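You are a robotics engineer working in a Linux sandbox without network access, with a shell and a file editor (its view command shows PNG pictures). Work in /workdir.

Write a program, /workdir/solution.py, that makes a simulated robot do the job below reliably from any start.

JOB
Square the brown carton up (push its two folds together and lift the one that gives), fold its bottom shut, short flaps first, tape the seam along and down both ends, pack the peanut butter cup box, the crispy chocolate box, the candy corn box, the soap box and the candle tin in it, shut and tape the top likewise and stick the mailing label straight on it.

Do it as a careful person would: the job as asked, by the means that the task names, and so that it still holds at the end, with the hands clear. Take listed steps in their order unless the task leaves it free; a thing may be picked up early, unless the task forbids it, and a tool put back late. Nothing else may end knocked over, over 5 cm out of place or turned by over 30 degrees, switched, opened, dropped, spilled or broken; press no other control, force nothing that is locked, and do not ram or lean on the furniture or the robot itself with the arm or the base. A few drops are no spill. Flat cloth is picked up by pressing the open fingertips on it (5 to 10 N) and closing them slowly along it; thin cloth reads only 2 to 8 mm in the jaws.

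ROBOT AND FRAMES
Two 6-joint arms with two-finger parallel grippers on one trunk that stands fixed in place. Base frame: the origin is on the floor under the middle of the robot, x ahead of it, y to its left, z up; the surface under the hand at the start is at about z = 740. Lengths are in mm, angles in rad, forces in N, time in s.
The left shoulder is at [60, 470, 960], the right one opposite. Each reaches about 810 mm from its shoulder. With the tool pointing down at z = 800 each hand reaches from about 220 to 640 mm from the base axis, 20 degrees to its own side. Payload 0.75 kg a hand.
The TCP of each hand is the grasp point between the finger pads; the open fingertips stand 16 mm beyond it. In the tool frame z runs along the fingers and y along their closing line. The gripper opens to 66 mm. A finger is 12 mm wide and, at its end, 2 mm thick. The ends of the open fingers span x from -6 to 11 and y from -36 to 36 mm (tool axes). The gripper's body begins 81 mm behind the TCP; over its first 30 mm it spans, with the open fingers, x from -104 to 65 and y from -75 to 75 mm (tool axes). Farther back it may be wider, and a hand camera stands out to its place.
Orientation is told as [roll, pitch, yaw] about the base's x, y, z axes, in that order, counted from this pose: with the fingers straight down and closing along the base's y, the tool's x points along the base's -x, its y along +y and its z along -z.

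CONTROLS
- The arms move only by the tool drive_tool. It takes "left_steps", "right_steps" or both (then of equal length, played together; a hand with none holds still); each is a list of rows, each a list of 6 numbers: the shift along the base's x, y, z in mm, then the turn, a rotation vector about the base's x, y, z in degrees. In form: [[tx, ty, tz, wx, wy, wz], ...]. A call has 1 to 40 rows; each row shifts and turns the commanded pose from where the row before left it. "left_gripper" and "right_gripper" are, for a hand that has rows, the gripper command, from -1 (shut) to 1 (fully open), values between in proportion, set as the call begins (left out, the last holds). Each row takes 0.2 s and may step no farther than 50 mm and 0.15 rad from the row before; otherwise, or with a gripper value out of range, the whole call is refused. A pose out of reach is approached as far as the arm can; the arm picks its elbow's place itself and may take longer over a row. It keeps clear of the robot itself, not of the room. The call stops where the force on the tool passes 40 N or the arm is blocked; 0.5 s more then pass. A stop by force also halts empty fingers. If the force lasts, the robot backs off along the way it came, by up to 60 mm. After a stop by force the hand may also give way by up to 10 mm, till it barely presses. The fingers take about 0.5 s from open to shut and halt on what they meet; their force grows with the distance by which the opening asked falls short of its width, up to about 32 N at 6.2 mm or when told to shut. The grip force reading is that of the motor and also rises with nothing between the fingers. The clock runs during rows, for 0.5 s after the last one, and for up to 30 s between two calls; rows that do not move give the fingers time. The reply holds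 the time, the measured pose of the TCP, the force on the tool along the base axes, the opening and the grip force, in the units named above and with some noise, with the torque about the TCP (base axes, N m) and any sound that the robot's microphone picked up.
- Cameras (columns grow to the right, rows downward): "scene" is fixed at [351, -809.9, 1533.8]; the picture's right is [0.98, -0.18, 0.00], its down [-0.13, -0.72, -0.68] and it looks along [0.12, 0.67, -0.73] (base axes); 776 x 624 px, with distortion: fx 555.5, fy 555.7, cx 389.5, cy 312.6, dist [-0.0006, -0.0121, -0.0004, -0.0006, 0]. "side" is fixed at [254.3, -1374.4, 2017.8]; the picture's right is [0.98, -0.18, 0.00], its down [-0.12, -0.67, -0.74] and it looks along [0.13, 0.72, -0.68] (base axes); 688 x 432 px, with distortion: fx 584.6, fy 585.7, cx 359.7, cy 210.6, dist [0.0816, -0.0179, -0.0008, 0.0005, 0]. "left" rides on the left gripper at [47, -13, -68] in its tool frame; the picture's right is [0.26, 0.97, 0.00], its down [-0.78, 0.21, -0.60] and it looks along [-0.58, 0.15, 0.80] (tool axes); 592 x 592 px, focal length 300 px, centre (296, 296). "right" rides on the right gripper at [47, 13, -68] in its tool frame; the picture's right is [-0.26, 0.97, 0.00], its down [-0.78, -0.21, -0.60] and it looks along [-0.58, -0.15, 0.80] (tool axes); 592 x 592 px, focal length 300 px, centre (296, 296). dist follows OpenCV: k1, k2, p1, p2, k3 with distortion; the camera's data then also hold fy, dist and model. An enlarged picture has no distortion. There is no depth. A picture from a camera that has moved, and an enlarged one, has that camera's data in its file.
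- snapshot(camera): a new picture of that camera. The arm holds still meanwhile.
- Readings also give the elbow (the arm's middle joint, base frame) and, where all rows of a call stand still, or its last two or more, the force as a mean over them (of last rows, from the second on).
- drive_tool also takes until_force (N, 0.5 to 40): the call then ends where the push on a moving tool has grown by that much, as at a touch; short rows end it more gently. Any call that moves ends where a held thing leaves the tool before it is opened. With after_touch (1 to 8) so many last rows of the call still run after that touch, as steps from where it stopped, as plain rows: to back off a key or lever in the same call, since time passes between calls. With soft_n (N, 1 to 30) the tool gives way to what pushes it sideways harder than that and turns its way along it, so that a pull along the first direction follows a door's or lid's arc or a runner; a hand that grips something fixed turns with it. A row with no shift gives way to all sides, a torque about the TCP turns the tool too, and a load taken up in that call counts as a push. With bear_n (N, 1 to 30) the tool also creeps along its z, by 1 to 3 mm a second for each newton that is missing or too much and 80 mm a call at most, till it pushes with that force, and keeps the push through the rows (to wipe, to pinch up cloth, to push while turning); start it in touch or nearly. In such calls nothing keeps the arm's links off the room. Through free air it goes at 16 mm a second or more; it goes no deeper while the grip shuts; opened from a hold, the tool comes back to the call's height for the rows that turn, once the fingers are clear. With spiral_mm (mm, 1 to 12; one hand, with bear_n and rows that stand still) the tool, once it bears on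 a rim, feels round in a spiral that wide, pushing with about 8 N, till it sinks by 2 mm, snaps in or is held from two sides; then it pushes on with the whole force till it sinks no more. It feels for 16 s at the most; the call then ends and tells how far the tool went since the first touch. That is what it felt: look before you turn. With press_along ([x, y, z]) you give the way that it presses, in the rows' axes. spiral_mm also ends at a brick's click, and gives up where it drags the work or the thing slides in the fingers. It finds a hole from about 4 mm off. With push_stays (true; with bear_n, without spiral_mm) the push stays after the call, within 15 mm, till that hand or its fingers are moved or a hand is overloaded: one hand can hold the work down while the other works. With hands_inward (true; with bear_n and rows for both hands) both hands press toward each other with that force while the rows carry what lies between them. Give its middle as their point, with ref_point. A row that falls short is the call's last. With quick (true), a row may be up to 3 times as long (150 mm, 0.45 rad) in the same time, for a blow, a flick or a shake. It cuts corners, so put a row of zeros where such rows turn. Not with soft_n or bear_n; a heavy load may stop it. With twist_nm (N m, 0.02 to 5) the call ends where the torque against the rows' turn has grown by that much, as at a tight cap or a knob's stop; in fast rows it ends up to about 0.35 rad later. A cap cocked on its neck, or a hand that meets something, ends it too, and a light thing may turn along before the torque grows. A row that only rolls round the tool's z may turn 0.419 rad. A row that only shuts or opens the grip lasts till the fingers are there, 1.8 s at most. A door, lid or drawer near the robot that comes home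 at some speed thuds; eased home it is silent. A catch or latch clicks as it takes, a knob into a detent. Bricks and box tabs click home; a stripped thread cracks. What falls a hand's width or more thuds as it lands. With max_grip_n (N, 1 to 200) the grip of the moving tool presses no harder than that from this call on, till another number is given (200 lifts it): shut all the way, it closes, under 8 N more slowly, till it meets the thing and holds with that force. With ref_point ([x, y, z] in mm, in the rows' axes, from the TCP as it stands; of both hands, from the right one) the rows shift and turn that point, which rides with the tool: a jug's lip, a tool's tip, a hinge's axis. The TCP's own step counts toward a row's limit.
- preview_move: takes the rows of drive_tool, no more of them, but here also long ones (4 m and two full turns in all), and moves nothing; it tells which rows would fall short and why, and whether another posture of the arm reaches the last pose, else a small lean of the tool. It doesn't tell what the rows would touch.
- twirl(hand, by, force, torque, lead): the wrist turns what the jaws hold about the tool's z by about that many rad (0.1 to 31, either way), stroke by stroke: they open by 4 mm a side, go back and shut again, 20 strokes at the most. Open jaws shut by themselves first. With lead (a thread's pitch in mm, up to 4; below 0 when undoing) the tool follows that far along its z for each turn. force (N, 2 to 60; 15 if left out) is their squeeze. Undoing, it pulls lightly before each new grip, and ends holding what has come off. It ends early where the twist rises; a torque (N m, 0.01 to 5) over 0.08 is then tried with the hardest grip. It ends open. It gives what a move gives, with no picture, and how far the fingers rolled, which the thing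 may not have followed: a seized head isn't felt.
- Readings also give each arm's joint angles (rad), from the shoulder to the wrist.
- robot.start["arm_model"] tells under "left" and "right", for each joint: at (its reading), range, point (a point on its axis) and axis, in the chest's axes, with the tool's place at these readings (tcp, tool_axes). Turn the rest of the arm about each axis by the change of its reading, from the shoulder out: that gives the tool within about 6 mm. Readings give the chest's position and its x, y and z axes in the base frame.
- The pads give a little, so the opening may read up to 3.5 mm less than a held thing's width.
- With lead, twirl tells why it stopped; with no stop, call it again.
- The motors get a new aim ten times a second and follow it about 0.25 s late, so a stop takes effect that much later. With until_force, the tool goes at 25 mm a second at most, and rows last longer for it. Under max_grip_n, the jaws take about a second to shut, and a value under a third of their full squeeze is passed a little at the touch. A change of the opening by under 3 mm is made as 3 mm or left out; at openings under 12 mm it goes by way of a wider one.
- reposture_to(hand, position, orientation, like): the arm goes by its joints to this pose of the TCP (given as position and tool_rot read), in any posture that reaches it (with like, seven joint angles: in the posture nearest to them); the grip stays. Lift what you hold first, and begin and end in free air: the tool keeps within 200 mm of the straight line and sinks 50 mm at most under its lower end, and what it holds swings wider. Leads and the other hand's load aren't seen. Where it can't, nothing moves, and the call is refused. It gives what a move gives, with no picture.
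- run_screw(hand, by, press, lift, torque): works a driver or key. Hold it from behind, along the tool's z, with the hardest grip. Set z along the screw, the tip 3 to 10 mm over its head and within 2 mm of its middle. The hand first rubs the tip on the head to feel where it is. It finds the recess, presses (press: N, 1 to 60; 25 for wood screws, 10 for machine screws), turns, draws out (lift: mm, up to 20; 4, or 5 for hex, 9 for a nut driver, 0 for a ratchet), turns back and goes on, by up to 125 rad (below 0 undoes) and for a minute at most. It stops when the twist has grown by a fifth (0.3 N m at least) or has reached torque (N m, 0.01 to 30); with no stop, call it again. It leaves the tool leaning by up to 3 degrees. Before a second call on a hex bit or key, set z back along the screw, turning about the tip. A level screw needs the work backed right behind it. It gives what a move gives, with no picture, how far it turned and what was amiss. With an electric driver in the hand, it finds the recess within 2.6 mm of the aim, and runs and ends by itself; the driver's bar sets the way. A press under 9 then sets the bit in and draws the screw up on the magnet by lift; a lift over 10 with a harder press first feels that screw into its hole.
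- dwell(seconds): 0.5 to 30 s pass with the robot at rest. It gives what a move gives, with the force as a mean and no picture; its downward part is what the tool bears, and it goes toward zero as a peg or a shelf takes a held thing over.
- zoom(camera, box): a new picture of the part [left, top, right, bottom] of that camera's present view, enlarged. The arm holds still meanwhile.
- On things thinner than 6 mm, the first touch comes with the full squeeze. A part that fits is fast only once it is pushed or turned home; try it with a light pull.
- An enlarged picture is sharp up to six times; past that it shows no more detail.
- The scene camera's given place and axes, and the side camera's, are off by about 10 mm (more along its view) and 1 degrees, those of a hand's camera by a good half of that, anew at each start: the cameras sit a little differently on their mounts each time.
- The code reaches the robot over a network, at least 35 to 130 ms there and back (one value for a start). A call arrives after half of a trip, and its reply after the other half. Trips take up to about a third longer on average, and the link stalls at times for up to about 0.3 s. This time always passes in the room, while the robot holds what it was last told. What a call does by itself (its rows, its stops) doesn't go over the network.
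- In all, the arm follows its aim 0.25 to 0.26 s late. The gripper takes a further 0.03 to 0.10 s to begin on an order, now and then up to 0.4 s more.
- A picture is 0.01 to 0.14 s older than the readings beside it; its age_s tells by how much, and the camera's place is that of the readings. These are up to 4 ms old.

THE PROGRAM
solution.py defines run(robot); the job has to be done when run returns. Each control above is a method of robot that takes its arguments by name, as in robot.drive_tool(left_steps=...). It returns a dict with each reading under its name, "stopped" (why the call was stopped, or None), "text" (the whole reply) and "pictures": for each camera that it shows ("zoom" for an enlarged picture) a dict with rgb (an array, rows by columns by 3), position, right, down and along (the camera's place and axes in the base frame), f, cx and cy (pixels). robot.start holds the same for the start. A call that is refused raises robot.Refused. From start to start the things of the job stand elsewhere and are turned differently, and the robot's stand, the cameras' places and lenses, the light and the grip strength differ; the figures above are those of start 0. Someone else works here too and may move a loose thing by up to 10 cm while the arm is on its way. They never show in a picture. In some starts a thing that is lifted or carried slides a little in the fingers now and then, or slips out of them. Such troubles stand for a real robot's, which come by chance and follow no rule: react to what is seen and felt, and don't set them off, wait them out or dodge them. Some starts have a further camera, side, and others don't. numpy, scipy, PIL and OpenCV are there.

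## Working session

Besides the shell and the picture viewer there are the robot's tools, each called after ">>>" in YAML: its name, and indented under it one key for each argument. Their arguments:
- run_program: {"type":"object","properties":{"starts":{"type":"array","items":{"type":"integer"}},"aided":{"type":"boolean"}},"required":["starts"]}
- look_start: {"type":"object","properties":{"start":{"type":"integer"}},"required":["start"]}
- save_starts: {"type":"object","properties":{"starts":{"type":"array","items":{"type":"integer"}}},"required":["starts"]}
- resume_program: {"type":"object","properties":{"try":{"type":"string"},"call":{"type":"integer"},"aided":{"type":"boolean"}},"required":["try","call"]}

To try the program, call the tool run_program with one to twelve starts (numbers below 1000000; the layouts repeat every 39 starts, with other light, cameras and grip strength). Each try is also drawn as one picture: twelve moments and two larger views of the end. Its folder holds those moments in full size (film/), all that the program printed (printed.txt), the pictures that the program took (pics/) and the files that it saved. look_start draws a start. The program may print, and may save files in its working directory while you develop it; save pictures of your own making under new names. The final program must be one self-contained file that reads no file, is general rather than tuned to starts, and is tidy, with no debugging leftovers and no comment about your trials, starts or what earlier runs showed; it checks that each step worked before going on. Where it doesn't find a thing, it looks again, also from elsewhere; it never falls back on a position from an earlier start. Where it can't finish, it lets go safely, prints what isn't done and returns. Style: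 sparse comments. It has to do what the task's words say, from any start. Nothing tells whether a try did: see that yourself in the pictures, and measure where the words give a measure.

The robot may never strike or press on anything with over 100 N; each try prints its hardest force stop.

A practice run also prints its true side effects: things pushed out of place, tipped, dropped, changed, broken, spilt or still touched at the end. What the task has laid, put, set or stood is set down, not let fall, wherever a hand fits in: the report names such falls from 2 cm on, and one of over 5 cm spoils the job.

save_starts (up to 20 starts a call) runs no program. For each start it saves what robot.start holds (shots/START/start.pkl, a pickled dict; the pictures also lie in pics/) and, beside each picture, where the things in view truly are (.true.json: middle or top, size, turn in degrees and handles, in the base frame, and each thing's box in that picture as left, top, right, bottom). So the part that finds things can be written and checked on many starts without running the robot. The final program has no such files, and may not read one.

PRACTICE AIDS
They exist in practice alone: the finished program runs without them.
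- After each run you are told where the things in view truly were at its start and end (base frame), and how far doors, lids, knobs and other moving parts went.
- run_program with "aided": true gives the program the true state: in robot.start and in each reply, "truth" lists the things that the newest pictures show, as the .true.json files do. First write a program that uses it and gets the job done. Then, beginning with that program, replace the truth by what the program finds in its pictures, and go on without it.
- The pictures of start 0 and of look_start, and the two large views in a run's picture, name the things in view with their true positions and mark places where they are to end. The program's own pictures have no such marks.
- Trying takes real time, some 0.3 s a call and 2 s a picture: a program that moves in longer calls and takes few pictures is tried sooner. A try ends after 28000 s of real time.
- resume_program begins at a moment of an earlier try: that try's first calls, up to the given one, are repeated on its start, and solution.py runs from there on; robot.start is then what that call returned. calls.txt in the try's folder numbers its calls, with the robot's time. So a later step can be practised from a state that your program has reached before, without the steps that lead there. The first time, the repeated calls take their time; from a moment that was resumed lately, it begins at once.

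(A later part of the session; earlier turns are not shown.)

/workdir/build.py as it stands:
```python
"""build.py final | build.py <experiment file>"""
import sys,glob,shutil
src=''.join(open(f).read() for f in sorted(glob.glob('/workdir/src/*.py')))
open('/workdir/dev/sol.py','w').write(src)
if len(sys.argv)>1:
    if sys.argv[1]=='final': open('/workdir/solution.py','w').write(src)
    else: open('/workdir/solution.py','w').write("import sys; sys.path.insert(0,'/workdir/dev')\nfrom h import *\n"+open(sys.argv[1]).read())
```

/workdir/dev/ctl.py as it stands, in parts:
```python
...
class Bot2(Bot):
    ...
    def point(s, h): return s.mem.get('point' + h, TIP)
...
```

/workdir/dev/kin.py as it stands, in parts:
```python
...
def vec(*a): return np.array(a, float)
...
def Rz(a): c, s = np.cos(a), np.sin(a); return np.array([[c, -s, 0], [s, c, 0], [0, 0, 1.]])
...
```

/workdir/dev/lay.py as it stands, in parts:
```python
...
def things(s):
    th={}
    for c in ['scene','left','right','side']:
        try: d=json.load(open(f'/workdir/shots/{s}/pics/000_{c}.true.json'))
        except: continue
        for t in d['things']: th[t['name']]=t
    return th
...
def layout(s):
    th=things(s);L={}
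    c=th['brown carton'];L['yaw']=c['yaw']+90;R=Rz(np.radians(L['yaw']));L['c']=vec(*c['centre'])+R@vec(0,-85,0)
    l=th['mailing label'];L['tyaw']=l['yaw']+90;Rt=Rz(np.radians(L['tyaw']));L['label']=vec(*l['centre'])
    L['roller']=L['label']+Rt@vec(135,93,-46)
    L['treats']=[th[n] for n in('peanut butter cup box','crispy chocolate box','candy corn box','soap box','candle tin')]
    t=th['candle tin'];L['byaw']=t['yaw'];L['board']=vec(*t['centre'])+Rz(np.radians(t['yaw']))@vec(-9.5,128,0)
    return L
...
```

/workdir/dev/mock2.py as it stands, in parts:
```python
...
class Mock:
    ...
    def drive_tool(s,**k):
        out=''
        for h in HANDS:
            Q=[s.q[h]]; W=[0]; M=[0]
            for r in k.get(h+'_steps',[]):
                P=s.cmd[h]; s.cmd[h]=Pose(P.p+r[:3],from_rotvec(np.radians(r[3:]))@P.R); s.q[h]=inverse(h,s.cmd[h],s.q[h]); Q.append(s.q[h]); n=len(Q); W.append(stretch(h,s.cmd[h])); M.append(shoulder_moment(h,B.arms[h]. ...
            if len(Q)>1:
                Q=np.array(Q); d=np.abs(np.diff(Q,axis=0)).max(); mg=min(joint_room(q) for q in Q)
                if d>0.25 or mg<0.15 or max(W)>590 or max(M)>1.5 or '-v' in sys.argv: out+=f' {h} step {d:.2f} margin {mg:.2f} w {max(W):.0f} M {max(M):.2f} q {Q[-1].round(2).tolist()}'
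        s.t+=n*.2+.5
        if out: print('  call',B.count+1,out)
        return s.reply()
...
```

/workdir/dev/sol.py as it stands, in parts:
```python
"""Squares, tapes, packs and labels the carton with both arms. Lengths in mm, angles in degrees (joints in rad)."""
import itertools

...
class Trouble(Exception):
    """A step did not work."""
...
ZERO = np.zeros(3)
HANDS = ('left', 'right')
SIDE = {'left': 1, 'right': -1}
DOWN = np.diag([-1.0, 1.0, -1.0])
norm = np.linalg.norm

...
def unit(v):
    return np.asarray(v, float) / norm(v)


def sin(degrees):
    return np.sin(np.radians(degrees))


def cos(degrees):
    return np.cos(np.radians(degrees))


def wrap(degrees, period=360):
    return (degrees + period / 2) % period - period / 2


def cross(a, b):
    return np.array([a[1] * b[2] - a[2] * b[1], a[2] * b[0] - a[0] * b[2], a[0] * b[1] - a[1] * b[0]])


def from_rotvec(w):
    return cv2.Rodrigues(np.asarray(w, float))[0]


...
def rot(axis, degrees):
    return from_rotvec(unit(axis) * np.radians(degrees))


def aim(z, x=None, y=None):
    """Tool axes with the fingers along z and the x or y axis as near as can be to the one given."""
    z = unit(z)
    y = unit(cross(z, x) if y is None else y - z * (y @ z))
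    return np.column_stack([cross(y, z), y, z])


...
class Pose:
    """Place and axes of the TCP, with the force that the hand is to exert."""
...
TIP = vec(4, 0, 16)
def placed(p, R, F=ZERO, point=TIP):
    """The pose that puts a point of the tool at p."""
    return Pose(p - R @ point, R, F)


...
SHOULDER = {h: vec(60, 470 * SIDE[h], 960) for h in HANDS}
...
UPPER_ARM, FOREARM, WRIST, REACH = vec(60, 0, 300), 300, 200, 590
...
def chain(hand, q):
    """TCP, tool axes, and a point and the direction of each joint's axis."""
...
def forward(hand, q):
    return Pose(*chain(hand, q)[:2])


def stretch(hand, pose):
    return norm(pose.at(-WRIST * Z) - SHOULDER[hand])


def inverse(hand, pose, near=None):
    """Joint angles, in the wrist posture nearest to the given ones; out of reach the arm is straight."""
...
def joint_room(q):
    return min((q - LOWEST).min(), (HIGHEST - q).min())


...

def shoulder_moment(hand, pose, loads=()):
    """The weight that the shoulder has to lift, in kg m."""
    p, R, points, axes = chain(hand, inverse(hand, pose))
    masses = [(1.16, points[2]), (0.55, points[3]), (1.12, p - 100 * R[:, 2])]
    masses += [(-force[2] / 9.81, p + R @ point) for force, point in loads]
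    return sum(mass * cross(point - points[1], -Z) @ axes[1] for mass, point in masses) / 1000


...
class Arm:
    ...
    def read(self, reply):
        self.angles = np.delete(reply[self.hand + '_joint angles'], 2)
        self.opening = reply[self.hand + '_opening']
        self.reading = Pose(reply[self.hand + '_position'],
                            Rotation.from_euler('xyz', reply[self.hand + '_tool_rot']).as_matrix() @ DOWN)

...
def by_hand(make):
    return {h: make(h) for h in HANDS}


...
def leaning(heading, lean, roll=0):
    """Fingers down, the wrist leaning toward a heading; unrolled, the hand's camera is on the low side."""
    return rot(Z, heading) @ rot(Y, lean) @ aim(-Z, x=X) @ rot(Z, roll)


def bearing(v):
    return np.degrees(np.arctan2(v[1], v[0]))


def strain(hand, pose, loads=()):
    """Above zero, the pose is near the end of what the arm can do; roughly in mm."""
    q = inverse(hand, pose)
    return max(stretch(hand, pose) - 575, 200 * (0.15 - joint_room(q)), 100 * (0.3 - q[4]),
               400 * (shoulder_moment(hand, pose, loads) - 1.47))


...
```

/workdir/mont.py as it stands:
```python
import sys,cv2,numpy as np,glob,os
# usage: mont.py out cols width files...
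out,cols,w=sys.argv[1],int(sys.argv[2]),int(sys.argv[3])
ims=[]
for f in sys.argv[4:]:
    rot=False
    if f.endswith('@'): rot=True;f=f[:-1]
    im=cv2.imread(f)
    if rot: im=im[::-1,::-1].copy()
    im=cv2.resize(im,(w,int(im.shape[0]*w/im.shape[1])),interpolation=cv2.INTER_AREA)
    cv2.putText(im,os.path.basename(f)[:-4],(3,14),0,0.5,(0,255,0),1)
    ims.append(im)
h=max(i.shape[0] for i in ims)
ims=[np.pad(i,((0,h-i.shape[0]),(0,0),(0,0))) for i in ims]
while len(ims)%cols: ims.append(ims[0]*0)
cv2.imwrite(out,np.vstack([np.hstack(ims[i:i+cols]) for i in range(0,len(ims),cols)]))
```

View /workdir/v/a.png

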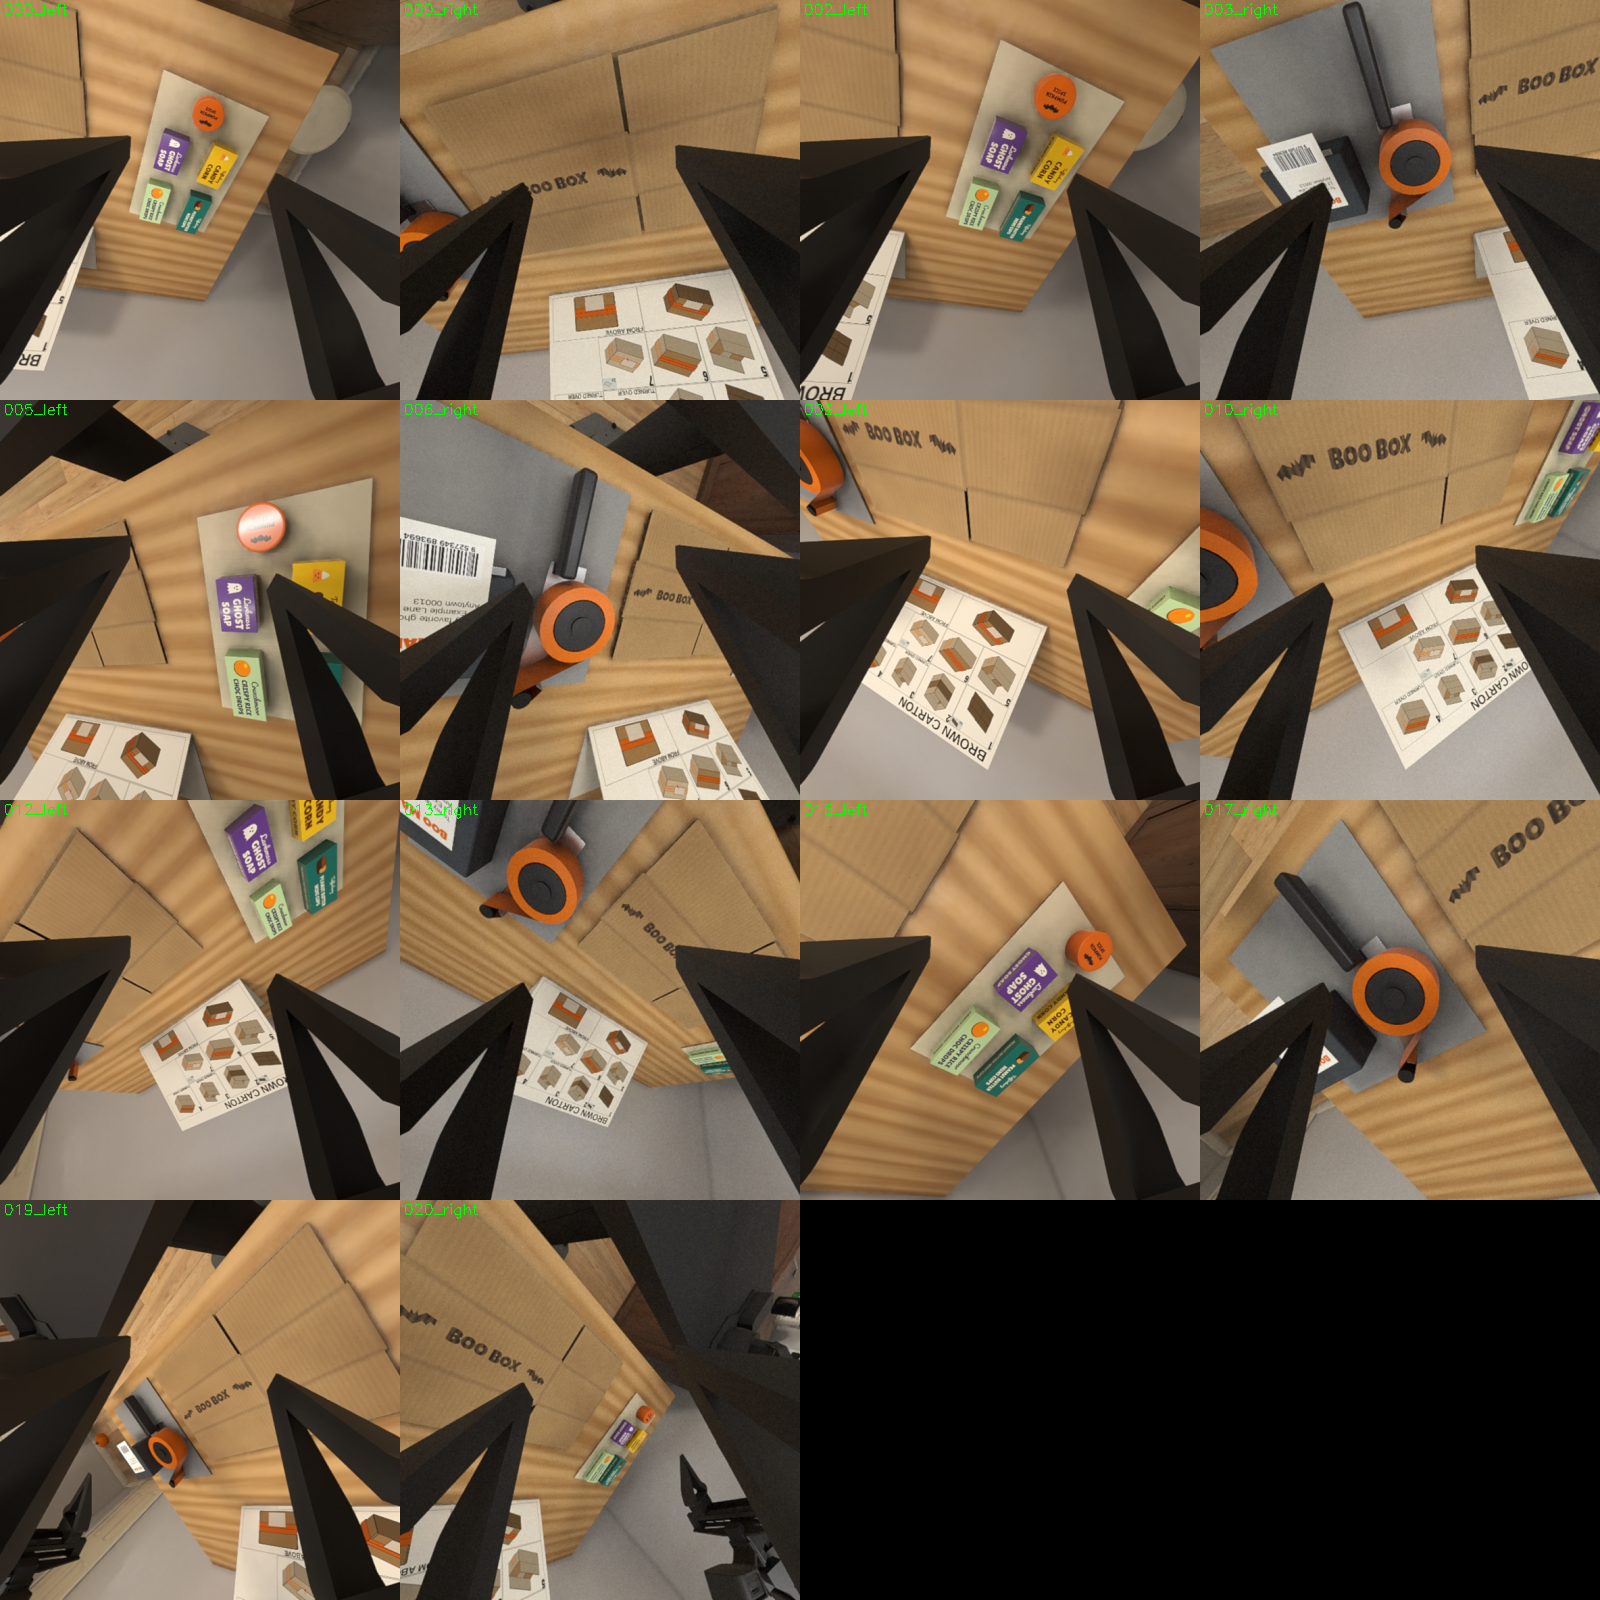

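```bash
cd /workdir && python3 - <<'E'
import sys; sys.path.insert(0,'dev')
from lay import *
for s in range(39):
    L=layout(s); Rt=Rz(np.radians(L['tyaw'])); e=L['label']+Rt@vec(-199,469,0)
    f=Rt.T@(L['c']-e); b=Rt.T@(L['board']-e)
    print(f"{s:2d} edge ({e[0]:.0f},{e[1]:.0f}) {L['tyaw']:.0f} | flat ({L['c'][0]:.0f},{L['c'][1]:.0f}) {L['yaw']:.0f} T({f[0]:.0f},{f[1]:.0f}) | board ({L['board'][0]:.0f},{L['board'][1]:.0f}) {L['byaw']+90:.0f} T({b[0]:.0f},{b[1]:.0f}) | roller {L['roller'][:2].round()} lab {L['label'][:2]}")
E
python3 mont.py v/a.png 3 520 shots/{36,35,6}/pics/000_scene.png
```

```text
 0 edge (316,-57) -6 | flat (445,-61) -16 T(128,10) | board (517,324) -10 T(160,400) | roller [ 609. -466.] lab [ 465. -544.]
 1 edge (250,45) -1 | flat (417,20) 16 T(168,-22) | board (505,448) 184 T(248,407) | roller [ 578. -336.] lab [ 441. -427.]
 2 edge (205,-115) 11 | flat (424,-82) -12 T(221,-10) | board (390,345) 96 T(269,416) | roller [ 605. -420.] lab [ 490. -537.]
 3 edge (267,43) 2 | flat (450,-0) -7 T(181,-49) | board (597,443) 209 T(344,388) | roller [ 614. -321.] lab [ 482. -419.]
 4 edge (215,50) 0 | flat (389,40) 0 T(174,-10) | board (494,370) 178 T(279,320) | roller [ 549. -326.] lab [ 414. -419.]
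 5 edge (240,94) -3 | flat (395,83) 15 T(156,-3) | board (426,466) -11 T(167,381) | roller [ 554. -299.] lab [ 414. -385.]
 6 edge (371,22) -8 | flat (479,-48) -3 T(116,-54) | board (574,395) -36 T(149,398) | roller [ 650. -397.] lab [ 503. -470.]
 7 edge (221,-39) 4 | flat (422,-36) 9 T(201,-11) | board (435,383) -79 T(243,406) | roller [ 580. -391.] lab [ 452. -493.]
 8 edge (261,73) -5 | flat (346,17) -11 T(90,-48) | board (534,445) -38 T(240,395) | roller [ 561. -331.] lab [ 418. -412.]
 9 edge (175,-77) 17 | flat (411,14) -20 T(253,18) | board (521,386) 199 T(467,341) | roller [ 604. -339.] lab [ 502. -467.]
10 edge (262,-25) 2 | flat (394,-32) -5 T(132,-11) | board (477,395) 61 T(230,412) | roller [ 609. -389.] lab [ 477. -487.]
11 edge (275,-18) -3 | flat (488,-8) 2 T(212,21) | board (506,384) -25 T(210,413) | roller [ 589. -411.] lab [ 449. -497.]
12 edge (302,87) -12 | flat (389,34) 8 T(96,-34) | board (530,446) -34 T(149,399) | roller [ 550. -350.] lab [ 399. -413.]
13 edge (214,-49) 8 | flat (456,-56) -10 T(239,-40) | board (608,383) 12 T(451,373) | roller [ 597. -375.] lab [ 476. -486.]
14 edge (305,2) -5 | flat (400,-34) 9 T(98,-27) | board (464,398) 170 T(125,409) | roller [ 605. -402.] lab [ 462. -483.]
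15 edge (212,22) 8 | flat (423,21) 14 T(209,-31) | board (516,464) -87 T(363,395) | roller [ 595. -304.] lab [ 474. -415.]
16 edge (265,0) 0 | flat (439,-10) 0 T(174,-10) | board (512,404) -6 T(247,404) | roller [ 599. -376.] lab [ 464. -469.]
17 edge (215,0) 0 | flat (389,-10) 0 T(174,-10) | board (568,393) -30 T(353,393) | roller [ 549. -376.] lab [ 414. -469.]
18 edge (227,-9) 5 | flat (419,-10) 8 T(191,-18) | board (621,332) 177 T(422,306) | roller [ 592. -355.] lab [ 466. -459.]
19 edge (184,0) 9 | flat (329,27) -7 T(147,4) | board (568,388) 187 T(440,323) | roller [ 573. -319.] lab [ 454. -432.]
20 edge (295,-67) -5 | flat (469,-71) -3 T(174,12) | board (418,363) 269 T(86,439) | roller [ 595. -471.] lab [ 452. -552.]
21 edge (275,59) -8 | flat (387,63) 24 T(110,20) | board (541,453) 195 T(208,427) | roller [ 554. -360.] lab [ 407. -433.]
22 edge (226,37) 1 | flat (394,32) -30 T(168,-8) | board (431,494) 17 T(213,452) | roller [ 566. -333.] lab [ 433. -428.]
23 edge (250,1) 2 | flat (462,-39) -2 T(211,-47) | board (496,424) 268 T(261,414) | roller [ 597. -363.] lab [ 465. -461.]
24 edge (265,0) 0 | flat (439,-10) 0 T(174,-10) | board (520,393) -72 T(255,393) | roller [ 599. -376.] lab [ 464. -469.]
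25 edge (270,5) -3 | flat (412,-45) 14 T(144,-43) | board (550,392) 145 T(259,401) | roller [ 584. -388.] lab [ 444. -474.]
26 edge (241,124) -4 | flat (442,79) 5 T(204,-30) | board (477,493) 204 T(209,385) | roller [ 548. -275.] lab [ 407. -358.]
27 edge (217,-31) 8 | flat (430,14) -26 T(217,15) | board (563,410) 188 T(404,389) | roller [ 600. -357.] lab [ 479. -468.]
28 edge (220,146) 2 | flat (372,131) -7 T(151,-20) | board (449,517) 164 T(242,363) | roller [ 567. -218.] lab [ 435. -316.]
29 edge (265,0) 0 | flat (439,-10) 0 T(174,-10) | board (527,349) 16 T(262,349) | roller [ 599. -376.] lab [ 464. -469.]
30 edge (265,0) 0 | flat (439,-10) 0 T(174,-10) | board (463,408) 203 T(198,408) | roller [ 599. -376.] lab [ 464. -469.]
31 edge (243,16) 2 | flat (432,28) -6 T(190,6) | board (563,395) 174 T(333,368) | roller [ 590. -348.] lab [ 458. -446.]
32 edge (241,-15) -2 | flat (435,-57) -11 T(195,-35) | board (459,392) 132 T(203,414) | roller [ 562. -403.] lab [ 424. -491.]
33 edge (294,36) -11 | flat (400,-12) -22 T(113,-27) | board (472,446) 16 T(97,437) | roller [ 550. -396.] lab [ 400. -462.]
34 edge (171,68) 10 | flat (399,73) 24 T(225,-35) | board (525,471) -10 T(419,335) | roller [ 565. -244.] lab [ 448. -359.]
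35 edge (315,100) 0 | flat (489,90) 0 T(174,-10) | board (502,507) 101 T(187,407) | roller [ 649. -276.] lab [ 514. -369.]
36 edge (215,150) 0 | flat (389,140) 0 T(174,-10) | board (489,554) 166 T(274,404) | roller [ 549. -226.] lab [ 414. -319.]
37 edge (215,50) 0 | flat (389,40) 0 T(174,-10) | board (509,444) -5 T(294,394) | roller [ 549. -326.] lab [ 414. -419.]
38 edge (224,-27) 6 | flat (413,-48) 15 T(186,-40) | board (541,359) -16 T(355,351) | roller [ 596. -366.] lab [ 471. -473.]
```

```bash
cd /workdir && python3 - <<'E'
import sys; sys.path.insert(0,'dev')
from lay import *
import collections
c=collections.Counter()
for s in range(39):
    for n in things(s): c[n]+=1
print(c)
for s in range(0,39,1):
    L=layout(s); Rt=Rz(np.radians(L['tyaw'])); e=L['label']+Rt@vec(-199,469,0)
    print(s,' '.join(f"({(Rt.T@(vec(*t['centre'])-e))[0]:.0f},{(Rt.T@(vec(*t['centre'])-e))[1]:.0f},{t['yaw']-L['tyaw']:.0f})" for t in L['treats']))
E
```

```text
Counter({'brown carton': 39, 'peanut butter cup box': 39, 'brown carton inside': 39, 'crispy chocolate box': 39, 'candy corn box': 39, 'soap box': 39, 'candle tin': 39, 'mailing label': 39, 'brown carton left bottom flap': 39, 'brown carton front bottom flap': 39, 'brown carton left wall': 38, 'brown carton back bottom flap': 37, 'brown carton back wall': 37, 'brown carton right bottom flap': 25, 'brown carton right wall': 23, 'brown carton back top flap': 22, 'treat board': 16, 'brown carton front top flap': 16, 'brown carton left top flap': 9, 'black tape gun': 3, 'brown carton right top flap': 3, 'label feeder': 2, 'tool board': 2})
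0 (257,439,-4) (252,347,-2) (123,448,-7) (121,355,-4) (31,399,-94)
1 (158,351,-175) (149,444,-173) (291,364,-178) (278,457,-175) (374,427,95)
2 (234,515,85) (327,506,87) (222,381,82) (315,377,85) (268,288,-5)
3 (280,304,-153) (237,386,-151) (400,365,-156) (353,445,-153) (453,455,117)
4 (183,277,178) (185,370,-180) (318,273,175) (315,366,178) (407,325,88)
5 (268,412,-8) (255,320,-6) (134,431,-11) (126,338,-8) (39,390,-98)
6 (254,394,-28) (211,312,-26) (134,457,-31) (96,372,-28) (32,450,-118)
7 (299,317,-83) (207,306,-81) (282,451,-86) (191,435,-83) (218,532,-173)
8 (345,383,-33) (295,304,-31) (232,455,-36) (185,374,-33) (127,456,-123)
9 (373,292,-178) (370,385,-176) (508,297,-181) (500,389,-178) (594,355,92)
10 (238,517,59) (319,469,61) (169,402,56) (252,358,59) (172,297,-31)
11 (316,420,-22) (281,333,-20) (190,470,-25) (160,382,-22) (88,452,-112)
12 (254,408,-22) (220,322,-20) (129,458,-25) (99,368,-22) (27,438,-112)
13 (543,425,4) (549,332,6) (408,416,1) (419,323,4) (324,355,-86)
14 (26,373,175) (34,465,177) (161,361,172) (163,453,175) (253,407,85)
15 (400,296,-95) (308,304,-93) (411,431,-98) (319,434,-95) (365,524,-185)
16 (346,437,-6) (336,345,-4) (212,452,-9) (207,359,-6) (119,408,-96)
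17 (458,384,-30) (411,304,-28) (341,452,-33) (299,369,-30) (237,449,-120)
18 (321,273,172) (334,365,174) (455,254,169) (463,347,172) (550,297,82)
19 (343,282,-182) (347,374,-180) (478,277,-185) (477,370,-182) (568,328,88)
20 (138,348,-86) (45,342,-84) (128,482,-89) (35,471,-86) (67,566,184)
21 (139,347,-157) (102,432,-155) (263,400,-160) (222,483,-157) (322,485,113)
22 (292,521,16) (318,431,18) (163,484,13) (192,396,16) (92,408,-74)
23 (298,316,-94) (207,323,-92) (308,451,-97) (215,453,-94) (260,542,176)
24 (327,317,-72) (239,288,-70) (285,445,-75) (198,412,-72) (206,512,-162)
25 (154,413,148) (204,492,150) (269,341,145) (314,422,148) (373,341,58)
26 (146,300,-152) (103,382,-150) (266,364,-155) (217,444,-152) (318,454,118)
27 (309,344,-180) (309,437,-178) (444,344,-183) (439,436,-180) (532,398,90)
28 (137,348,162) (167,437,164) (266,307,159) (290,397,162) (367,333,72)
29 (342,418,16) (367,328,18) (212,382,13) (242,294,16) (142,305,-74)
30 (128,330,-157) (92,415,-155) (252,382,-160) (212,466,-157) (312,467,113)
31 (232,337,172) (246,430,174) (367,318,169) (375,410,172) (461,359,82)
32 (104,450,134) (170,515,136) (198,353,131) (261,423,134) (299,329,44)
33 (161,520,27) (203,437,29) (40,459,24) (86,378,27) (-13,370,-63)
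34 (524,347,-20) (493,259,-18) (396,392,-23) (370,303,-20) (295,370,-110)
35 (123,490,101) (214,509,103) (150,358,98) (240,381,101) (221,283,11)
36 (170,382,166) (192,472,168) (301,350,163) (319,441,166) (400,382,76)
37 (392,432,-5) (385,339,-3) (258,443,-8) (255,350,-5) (166,396,-95)
38 (461,358,-22) (426,272,-20) (335,409,-25) (305,320,-22) (233,390,-112)
```

View /workdir/v/a.png

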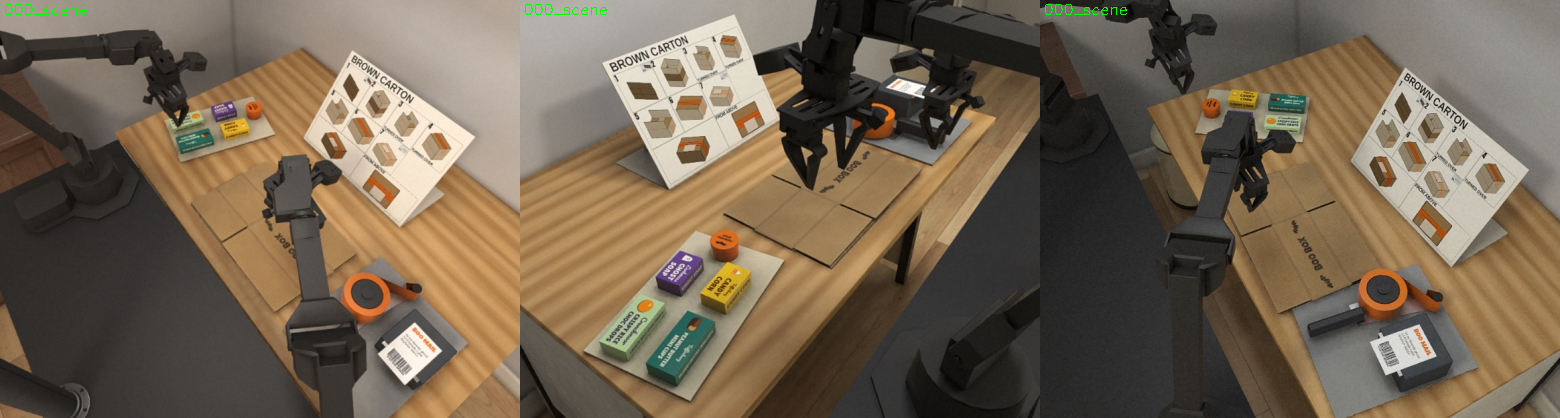

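```bash
cd /workdir && python3 build.py && python3 - <<'E'
import sys; sys.path.insert(0,'dev')
from sol import *
import lay
for s in range(39):
    L=lay.layout(s); o=[]
    for t in L['treats']:
        p=vec(*t['centre']); d=SHOULDER['left']-p; r=norm(d[:2])
        best=None
        for side in (0,8,16):
          for lean in range(0,50,4):
            for k in (0,180):
              for sg in (1,-1):
                hd=(t['yaw']+k) if t['name']!='candle tin' else bearing(d)
                R=rot(Z,hd)@rot(X,sg*side)@leaning(0,lean)
                if strain('left',placed(vec(p[0],p[1],760),R))<=10 and best is None: best=(lean,side)
        o.append(f"{r:.0f}/{abs(wrap(t['yaw']-bearing(d),180)):.0f}:{best}" if best!=(0,0) else '.')
    if set(o)!={'.'}: print(s,' '.join(o))
E
```

```text
3 . . 596/31:(8, 0) . 645/65:(20, 0)
6 625/27:(16, 0) . . . .
13 632/14:(16, 0) 661/24:(24, 0) . . .
17 619/22:(12, 0) 590/12:(4, 0) . . .
18 . . 626/11:(16, 0) 605/6:(8, 0) 702/82:(36, 0)
19 . . . . 637/78:(16, 0)
21 . . . . 603/77:(8, 0)
25 . . . . 617/68:(12, 0)
27 . . . . 629/79:(16, 0)
29 . 589/32:(4, 0) . . .
31 . . . . 636/89:(16, 0)
38 592/7:(4, 0) 588/4:(4, 0) . . .
```

```bash
cd /workdir && python3 - <<'E'
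import sys; sys.path.insert(0,'dev')
from lay import *
for s in range(39):
    T=things(s)
    if 'treat board' in T:
        b=T['treat board']; p=T['peanut butter cup box']; print(s,b['size'],b['yaw']-p['yaw'],(Rz(np.radians(p['yaw'])).T@(vec(*b['centre'])-p['centre'])).round(),end=' | ')
print()
for n in ('tool board','label feeder','black tape gun'):
    print([ (s,things(s)[n]) for s in range(39) if n in things(s)][0])
E
cat runs/019_start16/log.txt | cut -c1-220 | tail -22
```

```text
0 [200.0, 320.0, 6.0] -90.0 [-95. -45. -17.] | 2 [200.0, 320.0, 6.0] -90.0 [-95. -44. -17.] | 3 [200.0, 320.0, 6.0] 270.0 [-95. -45. -17.] | 4 [200.0, 320.0, 6.0] -90.0 [-94. -45. -17.] | 5 [200.0, 320.0, 6.0] -90.0 [-95. -45. -17.] | 11 [200.0, 320.0, 6.0] -90.0 [-96. -46. -17.] | 13 [200.0, 320.0, 6.0] -90.0 [-94. -45. -17.] | 15 [200.0, 320.0, 6.0] -90.0 [-94. -45. -17.] | 20 [200.0, 320.0, 6.0] 270.0 [-95. -45. -17.] | 22 [200.0, 320.0, 6.0] -90.0 [-95. -44. -17.] | 23 [200.0, 320.0, 6.0] 270.0 [-96. -44. -17.] | 29 [200.0, 320.0, 6.0] -90.0 [-95. -45. -17.] | 30 [200.0, 320.0, 6.0] 270.0 [-95. -44. -17.] | 31 [200.0, 320.0, 6.0] -90.0 [-96. -44. -17.] | 33 [200.0, 320.0, 6.0] -90.0 [-95. -45. -17.] | 38 [200.0, 320.0, 6.0] -90.0 [-95. -45. -17.] | 
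(22, {'name': 'tool board', 'centre': [427.0, -354.0, 743.0], 'size': [280.0, 330.0, 6.0], 'yaw': -89.0, 'tilt': 0, 'foot_top_z': [740.0, 746.0], 'box': [416, 79, 587, 195]})
(22, {'name': 'label feeder', 'centre': [459.0, -428.0, 783.0], 'size': [120.0, 118.0, 75.0], 'yaw': -89.0, 'tilt': 0, 'foot_top_z': [746.0, 821.0], 'box': [477, 71, 546, 132]})
(22, {'name': 'black tape gun', 'centre': [425.0, -286.0, 775.0], 'size': [307.0, 125.0, 58.0], 'yaw': 1.0, 'tilt': 0, 'foot_top_z': [746.0, 804.0], 'handles': [[331.0, -304.0, 775.0]], 'box': [449, 89, 545, 170]})
[19] resumed t=23.4 | l [376.6 327.9 979.9] e[ 0.9 -2.1 -4.2] F[ 4.8 -0.9  0.8] o66.0 | r [ 376.6 -326.5  987.7] e[0.8 3.3 3.7] F[3.1 1.2 0.7] o66.0
[25] pushed t=34.4 | l [441.5 199.6 743. ] e[2.4 6.6 1.1] F[-4.9  8.7  4.5] o66.0 | r [ 444.4 -217.9  742.8] e[  5.6 -17.7  -2.2] F[-3.9 -9.9  2. ] o66.0
[26] 84 t=39.3 | l [448.  206.5 742.6] e[ 8.6 13.4  0.7] F[-2.   8.5  4.9] o66.0 | r [450.2 -74.8 906.8] e[11.2 -6.4  5.3] F[-3.2 -4.5  7.6] o66.0
      C [449.0, 78.0, 742.0] y-89.0 t0, back B=0, back T=0, back wall=99, left B=0, left wall=81, right B=-0, right T=-0, right wall=81
[29] top t=45.5 | l [435.9   6.3 917.7] e[-3.1 -6.2 12.6] F[-2.6  4.2 11.8] o66.0 | r [450.7 -73.9 907.4] e[11.6 -5.5  6. ] F[-4.2 -9.8 10.8] o66.0
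      C [449.0, 78.0, 742.0] y-89.0 t0, back B=0, back T=0, back wall=99, left B=0, left wall=81, right B=-0, right T=-0, right wall=81
      C [450.0, 78.0, 742.0] y-89.0 t0, back B=0, back T=0, back wall=100, left B=0, left wall=80, right B=-0, right T=-0, right wall=80
[33] 135 t=50.1 | l [439.8 150.3 870.3] e[  0.7 -11.5  13.7] F[ 2.2 -3.4 10.7] o66.0 | r [ 443.2 -129.5  926.9] e[ 4.5 -0.9 -4.5] F[ 3.9  1.9 -0.5] o66.0
      C [458.0, 73.0, 742.0] y-88.0 t0, back B=0, back T=0, back wall=45, left B=0, left T=0, left wall=135, right B=-0, right wall=135
      C [458.0, 73.0, 742.0] y-88.0 t0, back B=0, back T=0, back wall=45, left B=-0, left T=-0, left wall=135, right B=-0, right wall=135
[38] 90 t=64.8 | l [441.4  37.5 920.6] e[ 2.1 -2.1  7.4] F[-2.8  2.1  4. ] o66.0 | r [ 442.2 -129.8  928.3] e[ 3.4 -1.2 -3. ] F[ 2.3  2.3 -1.3] o66.0
      C [458.0, 71.0, 742.0] y-88.0 t0, back B=0, back T=0, back wall=86, left B=-0, left wall=94, right B=-0, right T=-0, right wall=94
      C [458.0, 72.0, 742.0] y-88.0 t0, back B=0, back T=0, back wall=86, left B=-0, left wall=94, right B=-0, right T=-0, right wall=94
      C [458.0, 72.0, 742.0] y-88.0 t0, back B=0, back T=0, back wall=86, left B=-0, left wall=94, right B=-0, right T=-0, right wall=94
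[458.  72. 828.] [[-0.  0.  1.]
 [ 1.  0.  0.]
 [ 0.  1. -0.]]
{'left': array([0.1, 0.5, 2. , 1.3, 1.1, 0.7]), 'right': array([0.4, 0.7, 1.7, 1.4, 1. , 0.9])}
```

```bash
cd /workdir && cat > src/c1_things.py <<'E'


# ---------------------------------------------------------------- the things

TABLE, BOARD = 740, 746
PLATFORM_EDGE, PLATFORM_TOP = 200, 833
TOOL_BOARD, TREAT_BOARD = (165, 140), (160, 100)
HALF_N, HALF_T, HALF_DEPTH, SKIN, FLAP = 86.5, 121.5, 50.5, 2, 86
FOOTPRINT = (HALF_N + SKIN, HALF_T + SKIN)
RIM = {'bottom up': 927, 'upright': 843}
HEIGHT = {'flat': 760, 'tube': 917, 'bottom up': 1013, 'on its side': 917, 'upright': 929}
LYING_Z = 828.5
GUN_Z, ROLLER, ROLL, ROLL_AT = 775, 12.5, 54, vec(-109, 58, 0)
LABEL, LABEL_Z = (114, 76), 821

Treat = collections.namedtuple('Treat', 'name length width height hue n t base offset lean')
TREATS = [Treat('peanut butter cup box', 110, 52, 28, 170, -33, 32, 0, 0, 0),
          Treat('crispy chocolate box', 105, 50, 26, 95, 33, 42, 0, 0, 0),
          Treat('candy corn box', 85, 50, 30, 46, 33, 42, 26, 0, 0),
          Treat('soap box', 75, 50, 30, 270, -33, 70, 28, 17, 0),
          Treat('candle tin', 54, 54, 36, 20, -33, 0, 28, 0, 8)]


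class Place:
    """A spot on the table with a heading. The carton's axes are n (across the seam), t (along it) and z."""

    def __init__(self, x, y, yaw):
        self.c, self.yaw, self.R = vec(x, y, 0), yaw, rot(Z, yaw)
        self.n, self.t = self.R[:, 0], self.R[:, 1]

    def __repr__(self):
        return f'({self.c[0]:.1f}, {self.c[1]:.1f}) turned {self.yaw:.1f}'

    @property
    def values(self):
        return vec(*self.c[:2], self.yaw)

    def at(self, n=0, t=0, z=0):
        return self.c + self.R @ vec(n, t, z)

    def world(self, points):
        return self.c + points @ self.R.T

    def local(self, points):
        return (points - self.c) @ self.R

    def moved(self, n=0, t=0, turn=0):
        return Place(*self.at(n, t)[:2], self.yaw + turn)

    def toward(self, other, share):
        return Place(*(self.values + (other.values - self.values) * share))

    def near(self, other, distance, turn):
        return norm(self.c - other.c) <= distance and abs(wrap(self.yaw - other.yaw)) <= turn

    def tip(self, p, R, F=ZERO, point=TIP):
        return placed(self.at(*p), self.R @ R, self.R @ F, point)

    def corners(self, half):
        return self.world(vec([1, 1, 0], [-1, 1, 0], [-1, -1, 0], [1, -1, 0]) * vec(*half, 0))

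    def gap(self, half, points):
        """How far the points lie outside the rectangle that is centred here; below zero inside."""
        d = np.abs(self.local(points)[..., :2]) - half
        return norm(np.maximum(d, 0), axis=-1) + np.minimum(d.max(-1), 0)


def apart(a, half_a, b, half_b):
    """The gap between two rectangles."""
    return max((np.abs(p.local(q.at())[:2]) - half_p - np.abs(p.R.T @ q.R)[:2, :2] @ half_q).max()
               for p, half_p, q, half_q in ((a, half_a, b, half_b), (b, half_b, a, half_a)))
E
sed -i 's/^import itertools/import collections\nimport itertools/' src/a_geometry.py
cat > src/c2_vision.py <<'E'


# ---------------------------------------------------------------- cameras

MOUNT_AT = by_hand(lambda h: vec(47.55, -12.6 * SIDE[h], -67.77))
MOUNT_AXES = by_hand(lambda h: Rotation.from_matrix([[0.2561 * SIDE[h], -0.7757, -0.5768],
                                                     [0.9666, 0.2055 * SIDE[h], 0.1528 * SIDE[h]],
                                                     [0, -0.5967, 0.8025]]).as_matrix())


class View:
    """A picture of a hand's camera, with the joint angles at which it was taken."""

    def __init__(self, arm, picture):
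        self.hand, self.rgb, self.opening = arm.hand, picture['rgb'], arm.opening
        self.f, self.middle = picture['f'], vec(picture['cx'], picture['cy']) - 0.5
        axes = Rotation.from_matrix(np.column_stack([picture[k] for k in ('right', 'down', 'along')])).as_matrix()
        tool = placed(vec(*picture['position']), axes @ MOUNT_AXES[self.hand].T, point=MOUNT_AT[self.hand])
        self.angles = inverse(self.hand, tool, arm.angles)
        self.adjust(arm.offsets, arm.mount_error)

    def adjust(self, offsets, mount_error):
        self.tool = forward(self.hand, self.angles + offsets)
        self.C = self.tool.at(MOUNT_AT[self.hand] + mount_error[:3])
        self.R = self.tool.R @ from_rotvec(mount_error[3:]) @ MOUNT_AXES[self.hand]

    def project(self, points):
        local = (points - self.C) @ self.R
        return local[..., :2] / np.maximum(local[..., 2:], 1e-3) * self.f + self.middle

    def rays(self, pixels):
        """Directions in the camera's own axes."""
        d = (np.asarray(pixels, float) - self.middle) / self.f
        d = np.concatenate([d, np.ones(d.shape[:-1] + (1,))], -1)
        return d / norm(d, axis=-1, keepdims=True)

    def on_level(self, pixels, z):
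        d = self.rays(pixels) @ self.R.T
        return self.C + d * ((z - self.C[2]) / d[..., 2:])


def matches(views):
    """Pairs of views and of rays that show the same point."""
    sift, found, rows = cv2.SIFT_create(1200, contrastThreshold=0.02), [], []
    for view in views:
        bright = np.median([other.rgb.max(2) for other in views if other.hand == view.hand], axis=0)
        mask = cv2.erode((bright > 0.5 * np.percentile(bright, 75)).astype(np.uint8), np.ones((11, 11)))
        points, looks = sift.detectAndCompute(cv2.cvtColor(view.rgb, cv2.COLOR_RGB2GRAY), mask)
        found.append((view.rays([point.pt for point in points]), looks))
    for (i, (rays_a, a)), (j, (rays_b, b)) in itertools.combinations(enumerate(found), 2):
        rows += [np.r_[i, j, rays_a[best.queryIdx], rays_b[best.trainIdx]]
                 for best, second in cv2.BFMatcher().knnMatch(a, b, k=2) if best.distance < 0.7 * second.distance]
    rows = np.array(rows)
    return rows[:, 0].astype(int), rows[:, 1].astype(int), rows[:, 2:5], rows[:, 5:]


def calibration(views):
    """For each hand, the offsets of the joints and the error of the camera's mount that make the views agree."""
    i, j, rays_a, rays_b = matches(views)
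    spread = np.r_[np.radians([1.5, 0.5, 0.5, 3, 1.5, 1.5]), 3, 3, 3, np.radians([0.4] * 3)]

    def unpack(x):
        return {h: np.split(part * spread, 2) for h, part in zip(HANDS, np.split(x, 2))}

    def misfit(x):
        for view in views:
            view.adjust(*unpack(x)[view.hand])
        C, R = np.array([view.C for view in views]), np.array([view.R for view in views])
        a, b = np.einsum('nij,nj->ni', R[i], rays_a), np.einsum('nij,nj->ni', R[j], rays_b)
        normal_a, normal_b = np.cross(C[j] - C[i], a), np.cross(C[j] - C[i], b)
        return views[0].f * (normal_a * b).sum(1) / np.sqrt((normal_a ** 2 + normal_b ** 2).sum(1))

    x = np.zeros(24)
    for scale in (12, 6, 3, 1.5, 0.7, 0.4, 0.4):
        weight = 0.5 / scale / (1 + (misfit(x) / scale) ** 2)
        x = least_squares(lambda x: np.r_[misfit(x) * weight, x], x, max_nfev=6).x
    if (np.abs(misfit(x)) < 1).sum() < 200:
        raise Trouble('the pictures of the hands do not agree')
    return unpack(x)
E
cat > src/d_paths.py <<'E'


# ---------------------------------------------------------------- poses

def leaning(heading, lean, roll=0):
    """Fingers down, the wrist leaning toward a heading; unrolled, the hand's camera is on the low side."""
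    return rot(Z, heading) @ rot(Y, lean) @ FORWARD @ rot(Z, roll)


def bearing(v):
    return np.degrees(np.arctan2(v[1], v[0]))


def strain(hand, pose, loads=()):
    """Above zero, the pose is near the end of what the arm can do; roughly in mm."""
    q = inverse(hand, pose)
    return max(stretch(hand, pose) - 575, 200 * (0.15 - joint_room(q)), 100 * (0.3 - q[4]),
               400 * (shoulder_moment(hand, q, loads) - 1.47))


def easiest(cost, choices):
    """The first choice that costs nothing, else the cheapest."""
    costs = []
    for choice in choices:
        costs.append(cost(choice))
        if costs[-1] <= 0:
            return choice
    return choices[int(np.argmin(costs))]


def reachable(hand, make, choices):
    return make(easiest(lambda choice: strain(hand, make(choice)), choices))


def both(make, values):
    return by_hand(lambda h: [make(h, value) for value in values])


def raised(hand, pose, z):
    """The pose lifted till the fingertips are at z, and drawn toward the shoulder where that is out of reach."""
    pose = Pose(pose.p + max(0, z - pose.at(TIP)[2]) * Z, pose.R)
    inward = (SHOULDER[hand] - pose.at(-WRIST * Z)) * (1, 1, 0)
    return pose + 1.15 * max(0, stretch(hand, pose) - 580) * unit(inward)


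def watching(hand, target, heading, distance, height):
    """The pose that shows a target in the part of the picture that the fingers leave free."""
    R = leaning(heading + 5 * SIDE[hand], np.degrees(np.arctan2(distance, height - target[2])) - 13)
    return placed(vec(*target[:2], height) + distance * rot(Z, heading) @ X, R, point=MOUNT_AT[hand])


def lookout(hand, place, top, turn=0):
    heading = bearing(SHOULDER[hand] - place.at()) + (turn - 12) * SIDE[hand]
    return watching(hand, place.at(z=(TABLE + top) / 2), heading, 250, max(1060, top + 165))


def station(hand, index):
    """Poses that show the whole table from differing postures."""
    x, y, z, about_x, about_y, about_z = [(400, 330, 1010, 0, 0, 0), (420, 400, 960, -28, 12, -35),
                                          (430, 190, 970, -25, -18, -10), (350, 260, 1050, 18, -10, -55),
                                          (470, 250, 950, 10, 15, 25), (400, 150, 1030, -35, -5, -60)][index]
    s = SIDE[hand]
    return Pose(vec(x, s * y, z), rot(Z, s * about_z) @ from_rotvec(np.radians([s * about_x, about_y, 0])) @ DOWN)


def on_flat(hand, flat, above=0, force=0):
    return flat.tip((0, 110 * SIDE[hand], 752 + above), leaning(90 * SIDE[hand], 33), -force * Z)


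def beside_fold(hand, flat, t, z):
    return flat.tip((0, SIDE[hand] * t, z), leaning(90 * SIDE[hand], 20 if hand == 'left' else 12))


def raising(hand, flat, angle):
    """The right hand lifts its fold to that angle, while the left keeps the carton from sliding."""
    if hand == 'left':
        radius = np.interp(angle, [40, 70], [0, 24])
        p = 0, 203 + radius * (0.15 - cos(angle)), 742 + radius * sin(angle)
        return flat.tip(p, leaning(90, np.interp(angle, [40, 80], [20, 44])))
    radius, inset = 158, np.interp(angle, [0, 30, 60], [0, 4, 7])
    p = 0, -35 - radius * cos(angle) - inset * sin(angle), 745 + radius * sin(angle) - inset * cos(angle)
    return flat.tip(p, leaning(-90, np.interp(angle, [10, 45, 135], [12, 40, 45])))


def on_back_wall(tube, angle, above=0, force=0):
    return tube.tip((0, -35 - 173 * cos(angle), 744 + 173 * sin(angle) + above), leaning(90, 38), -force * Z)


PINCHES = [(30, 25, 0), (24, 25, 0), (18, 25, 0), (12, 25, 0), (7, 25, 0), (7, 12, 4), (7, 0, 8)]


def pinching(hand, box, depth, style, angle=0, lift=0, out=0):
    """On the near short flaps of the lying carton, tipped up by that angle; it reaches depth beyond its middle."""
    tilt, height, splay = style
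    R, bend = box.R @ rot(Y, angle), rot(Z, -splay * SIDE[hand] * angle / 90)
    centre = box.at(z=TABLE + depth * sin(angle) + (HALF_N + SKIN) * cos(angle) + lift)
    axes = R @ bend @ leaning(180, 90 - tilt)
    return placed(centre + R @ (vec(-47, HALF_T * SIDE[hand], height) - 36 * bend @ X) - out * axes[:, 2], axes)


def clamping(hand, box, angle=0, lift=0, out=0, force=0):
    """On the end walls of the carton that stands bottom up, tipped away from the robot by that angle."""
    s, R = SIDE[hand], box.R @ rot(Y, angle)
    centre = box.at(z=TABLE + (HALF_DEPTH + FLAP) * cos(angle) + (HALF_N + SKIN) * sin(angle) + lift)
    return placed(centre + R @ vec(-55, s * (HALF_T + SKIN + out), 9), R @ leaning(90 * s, 90), R @ (-s * force * Y))


def on_short_flap(hand, box, rim, angle, out=0, across=0, lean=None):
    s, radius = SIDE[hand], 52
    normal = vec(0, s * cos(angle), sin(angle))
    p = vec(across, s * (HALF_T - radius * sin(angle)), rim - 4 + radius * cos(angle)) + (4 + out) * normal
    force = 0 if out else np.interp(angle, [0, 15, 90, 150], [0, 1.5, 3, 3.5])
    return box.tip(p, leaning(90 * s, lean or min(45, 154 - angle), 180), -force * normal)


def on_long_flap(hand, box, rim, angle, out=0, press=0):
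    s = SIDE[hand]

    def make(heading, angle=90):
        normal = vec(s * cos(angle), 0, sin(angle))
        p = vec(s * (HALF_N - 62 * sin(angle)), 18 * s, rim + 62 * cos(angle)) + (3 + out) * normal
        force = press + (0 if out else np.interp(angle, [0, 15, 90], [0, 1.5, 3.5]))
        return box.tip(p, leaning(heading, 47), -force * normal)
    headings = range(70, 125, 5) if hand == 'left' else range(-150, -180, -5)
    return make(easiest(lambda heading: max(strain(hand, make(heading, a)) for a in (0, 90)), headings), angle)


def caging(hand, box, rim, out=0, above=0):
    """The open fingers on either side of the corner that is nearest to the hand's shoulder."""
    s = SIDE[hand]

    def make(choice):
        angle, lean = choice
        middle = vec(HALF_N + SKIN - 33 * sin(angle), HALF_T + SKIN - 33 * cos(angle))
        p = s * (middle + (out + 6) * vec(cos(angle), sin(angle)))
        return box.tip((*p, rim - 20 + above), leaning(angle + 90 - 90 * s, lean))
    return reachable(hand, make, [(45, 15), (50, 22), (55, 29), (60, 36), (65, 43), (68, 50)])


def straddling(box, rim, above=0, force=0):
    return box.tip((0, 70, rim + SKIN + above), leaning(90, 30), -force * Z)


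def steadying(box, rim, above=0, force=0):
    def make(choice):
        return box.tip((60, choice[0], rim + SKIN + above), leaning(choice[1], 40), -force * Z)
    return reachable('left', make, [(-30, 15), (-30, 30), (-20, 45), (-10, 55), (0, 60)])


class Grasp:
    """Where the tape gun is in the right hand: its roller and its axes, in tool axes."""
    ON_HANDLE = Pose(vec(-184, 33, -9), rot(Y, -38) @ DOWN @ rot(Z, 180))

    def __init__(self, pivot=8, slide=ZERO):
        self.pivot, self.slide = pivot, slide
        self.R = rot(Y, pivot) @ self.ON_HANDLE.R.T
        self.roller = slide - self.R @ self.ON_HANDLE.p
        self.loads = [(-4.5 * Z, self.roller + self.R @ vec(-112, 45, 0))]

    def rolling(self, box, t, z, lean, force=ZERO):
        """The roller in the seam's plane, the handle leaning ahead."""
        gun = rot(X, -lean) @ np.column_stack([-Z, -Y, -X])
        return box.tip((0, t, z), gun @ self.R.T, force, self.roller)

    def lying(self, gun, above=0):
        return gun.tip((0, 0, GUN_Z + above), self.R.T, point=self.roller)


def holding(treat, base, R, lean):
    """On a treat whose underside has its middle at base."""
    return placed(base + R @ vec(-treat.offset, 0, treat.height - 16), R @ leaning(0, lean))


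def stowing(treat, box, t, z):
    """The treat is rolled, so that the gripper's body stays in the middle of the opening."""
    s, roll = np.sign(treat.n), 18
    base = box.at(treat.n + 2 * s, t, z + treat.width / 2 * sin(roll))
    return holding(treat, base, box.R @ rot(Y, -roll * s) @ rot(Z, 90), treat.lean)


def holding_label(place, z, back=0, rise=0):
    """The label's near third between the fingertips, bent up by 30 degrees; place and z are those of the flat label."""
    return place.tip((-40 - back, 0, z + 12 + rise), rot(Y, 30) @ rot(Z, -40) @ aim(X, x=Y))


def patting(place, z, along, above=0, force=0):
    return place.tip((along, 0, z + above), leaning(0, 30), -force * Z)
E
python3 - <<'E'
import re
p='/workdir/src/a_geometry.py'; s=open(p).read()
s=s.replace("DOWN = np.diag([-1.0, 1.0, -1.0])\n","DOWN, FORWARD = np.diag([-1.0, 1.0, -1.0]), np.diag([1.0, -1.0, -1.0])\n")
s=s.replace('''def shoulder_moment(hand, pose, loads=()):
    """The weight that the shoulder has to lift, in kg m."""
    p, R, points, axes = chain(hand, inverse(hand, pose))''','''def shoulder_moment(hand, q, loads=()):
    """The weight that the shoulder has to lift, in kg m."""
    p, R, points, axes = chain(hand, q)''')
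open(p,'w').write(s)
E
sed -i 's/shoulder_moment(h,B.arms\[h\].goal,/shoulder_moment(h,B.arms[h].q,/' dev/mock2.py; python3 build.py; cd dev; python3 -c "
from sol import *
print(np.allclose(FORWARD,aim(-Z,x=X)))"
```

```text
True
```

```bash
cd /workdir && ls runs/0{57,58,59,60,61}_start16/*.png | grep -v film; python3 mont.py v/a.png 3 500 runs/057_start16/p45[0-3]_r*.png $(ls runs/0{58,59,60,61}_start16/p*_r.png 2>/dev/null | head -1)
```

```text
runs/057_start16/p450_r.png
runs/057_start16/p453_r.png
runs/057_start16/p457_A.png
runs/060_start16/p456_near.png
runs/060_start16/p458_A.png
runs/060_start16/p461_A2.png
runs/060_start16/p466_top.png
runs/060_start16/p479_top2.png
runs/060_start16/p485_B.png
runs/060_start16/p491_end.png
runs/060_start16/p492_end.png
runs/061_start16/p455_near.png
runs/061_start16/p457_A.png
runs/061_start16/p460_A2.png
runs/061_start16/p465_top.png
runs/061_start16/p475_top2.png
runs/061_start16/p481_B.png
runs/061_start16/p487_end.png
runs/061_start16/p488_end.png
```

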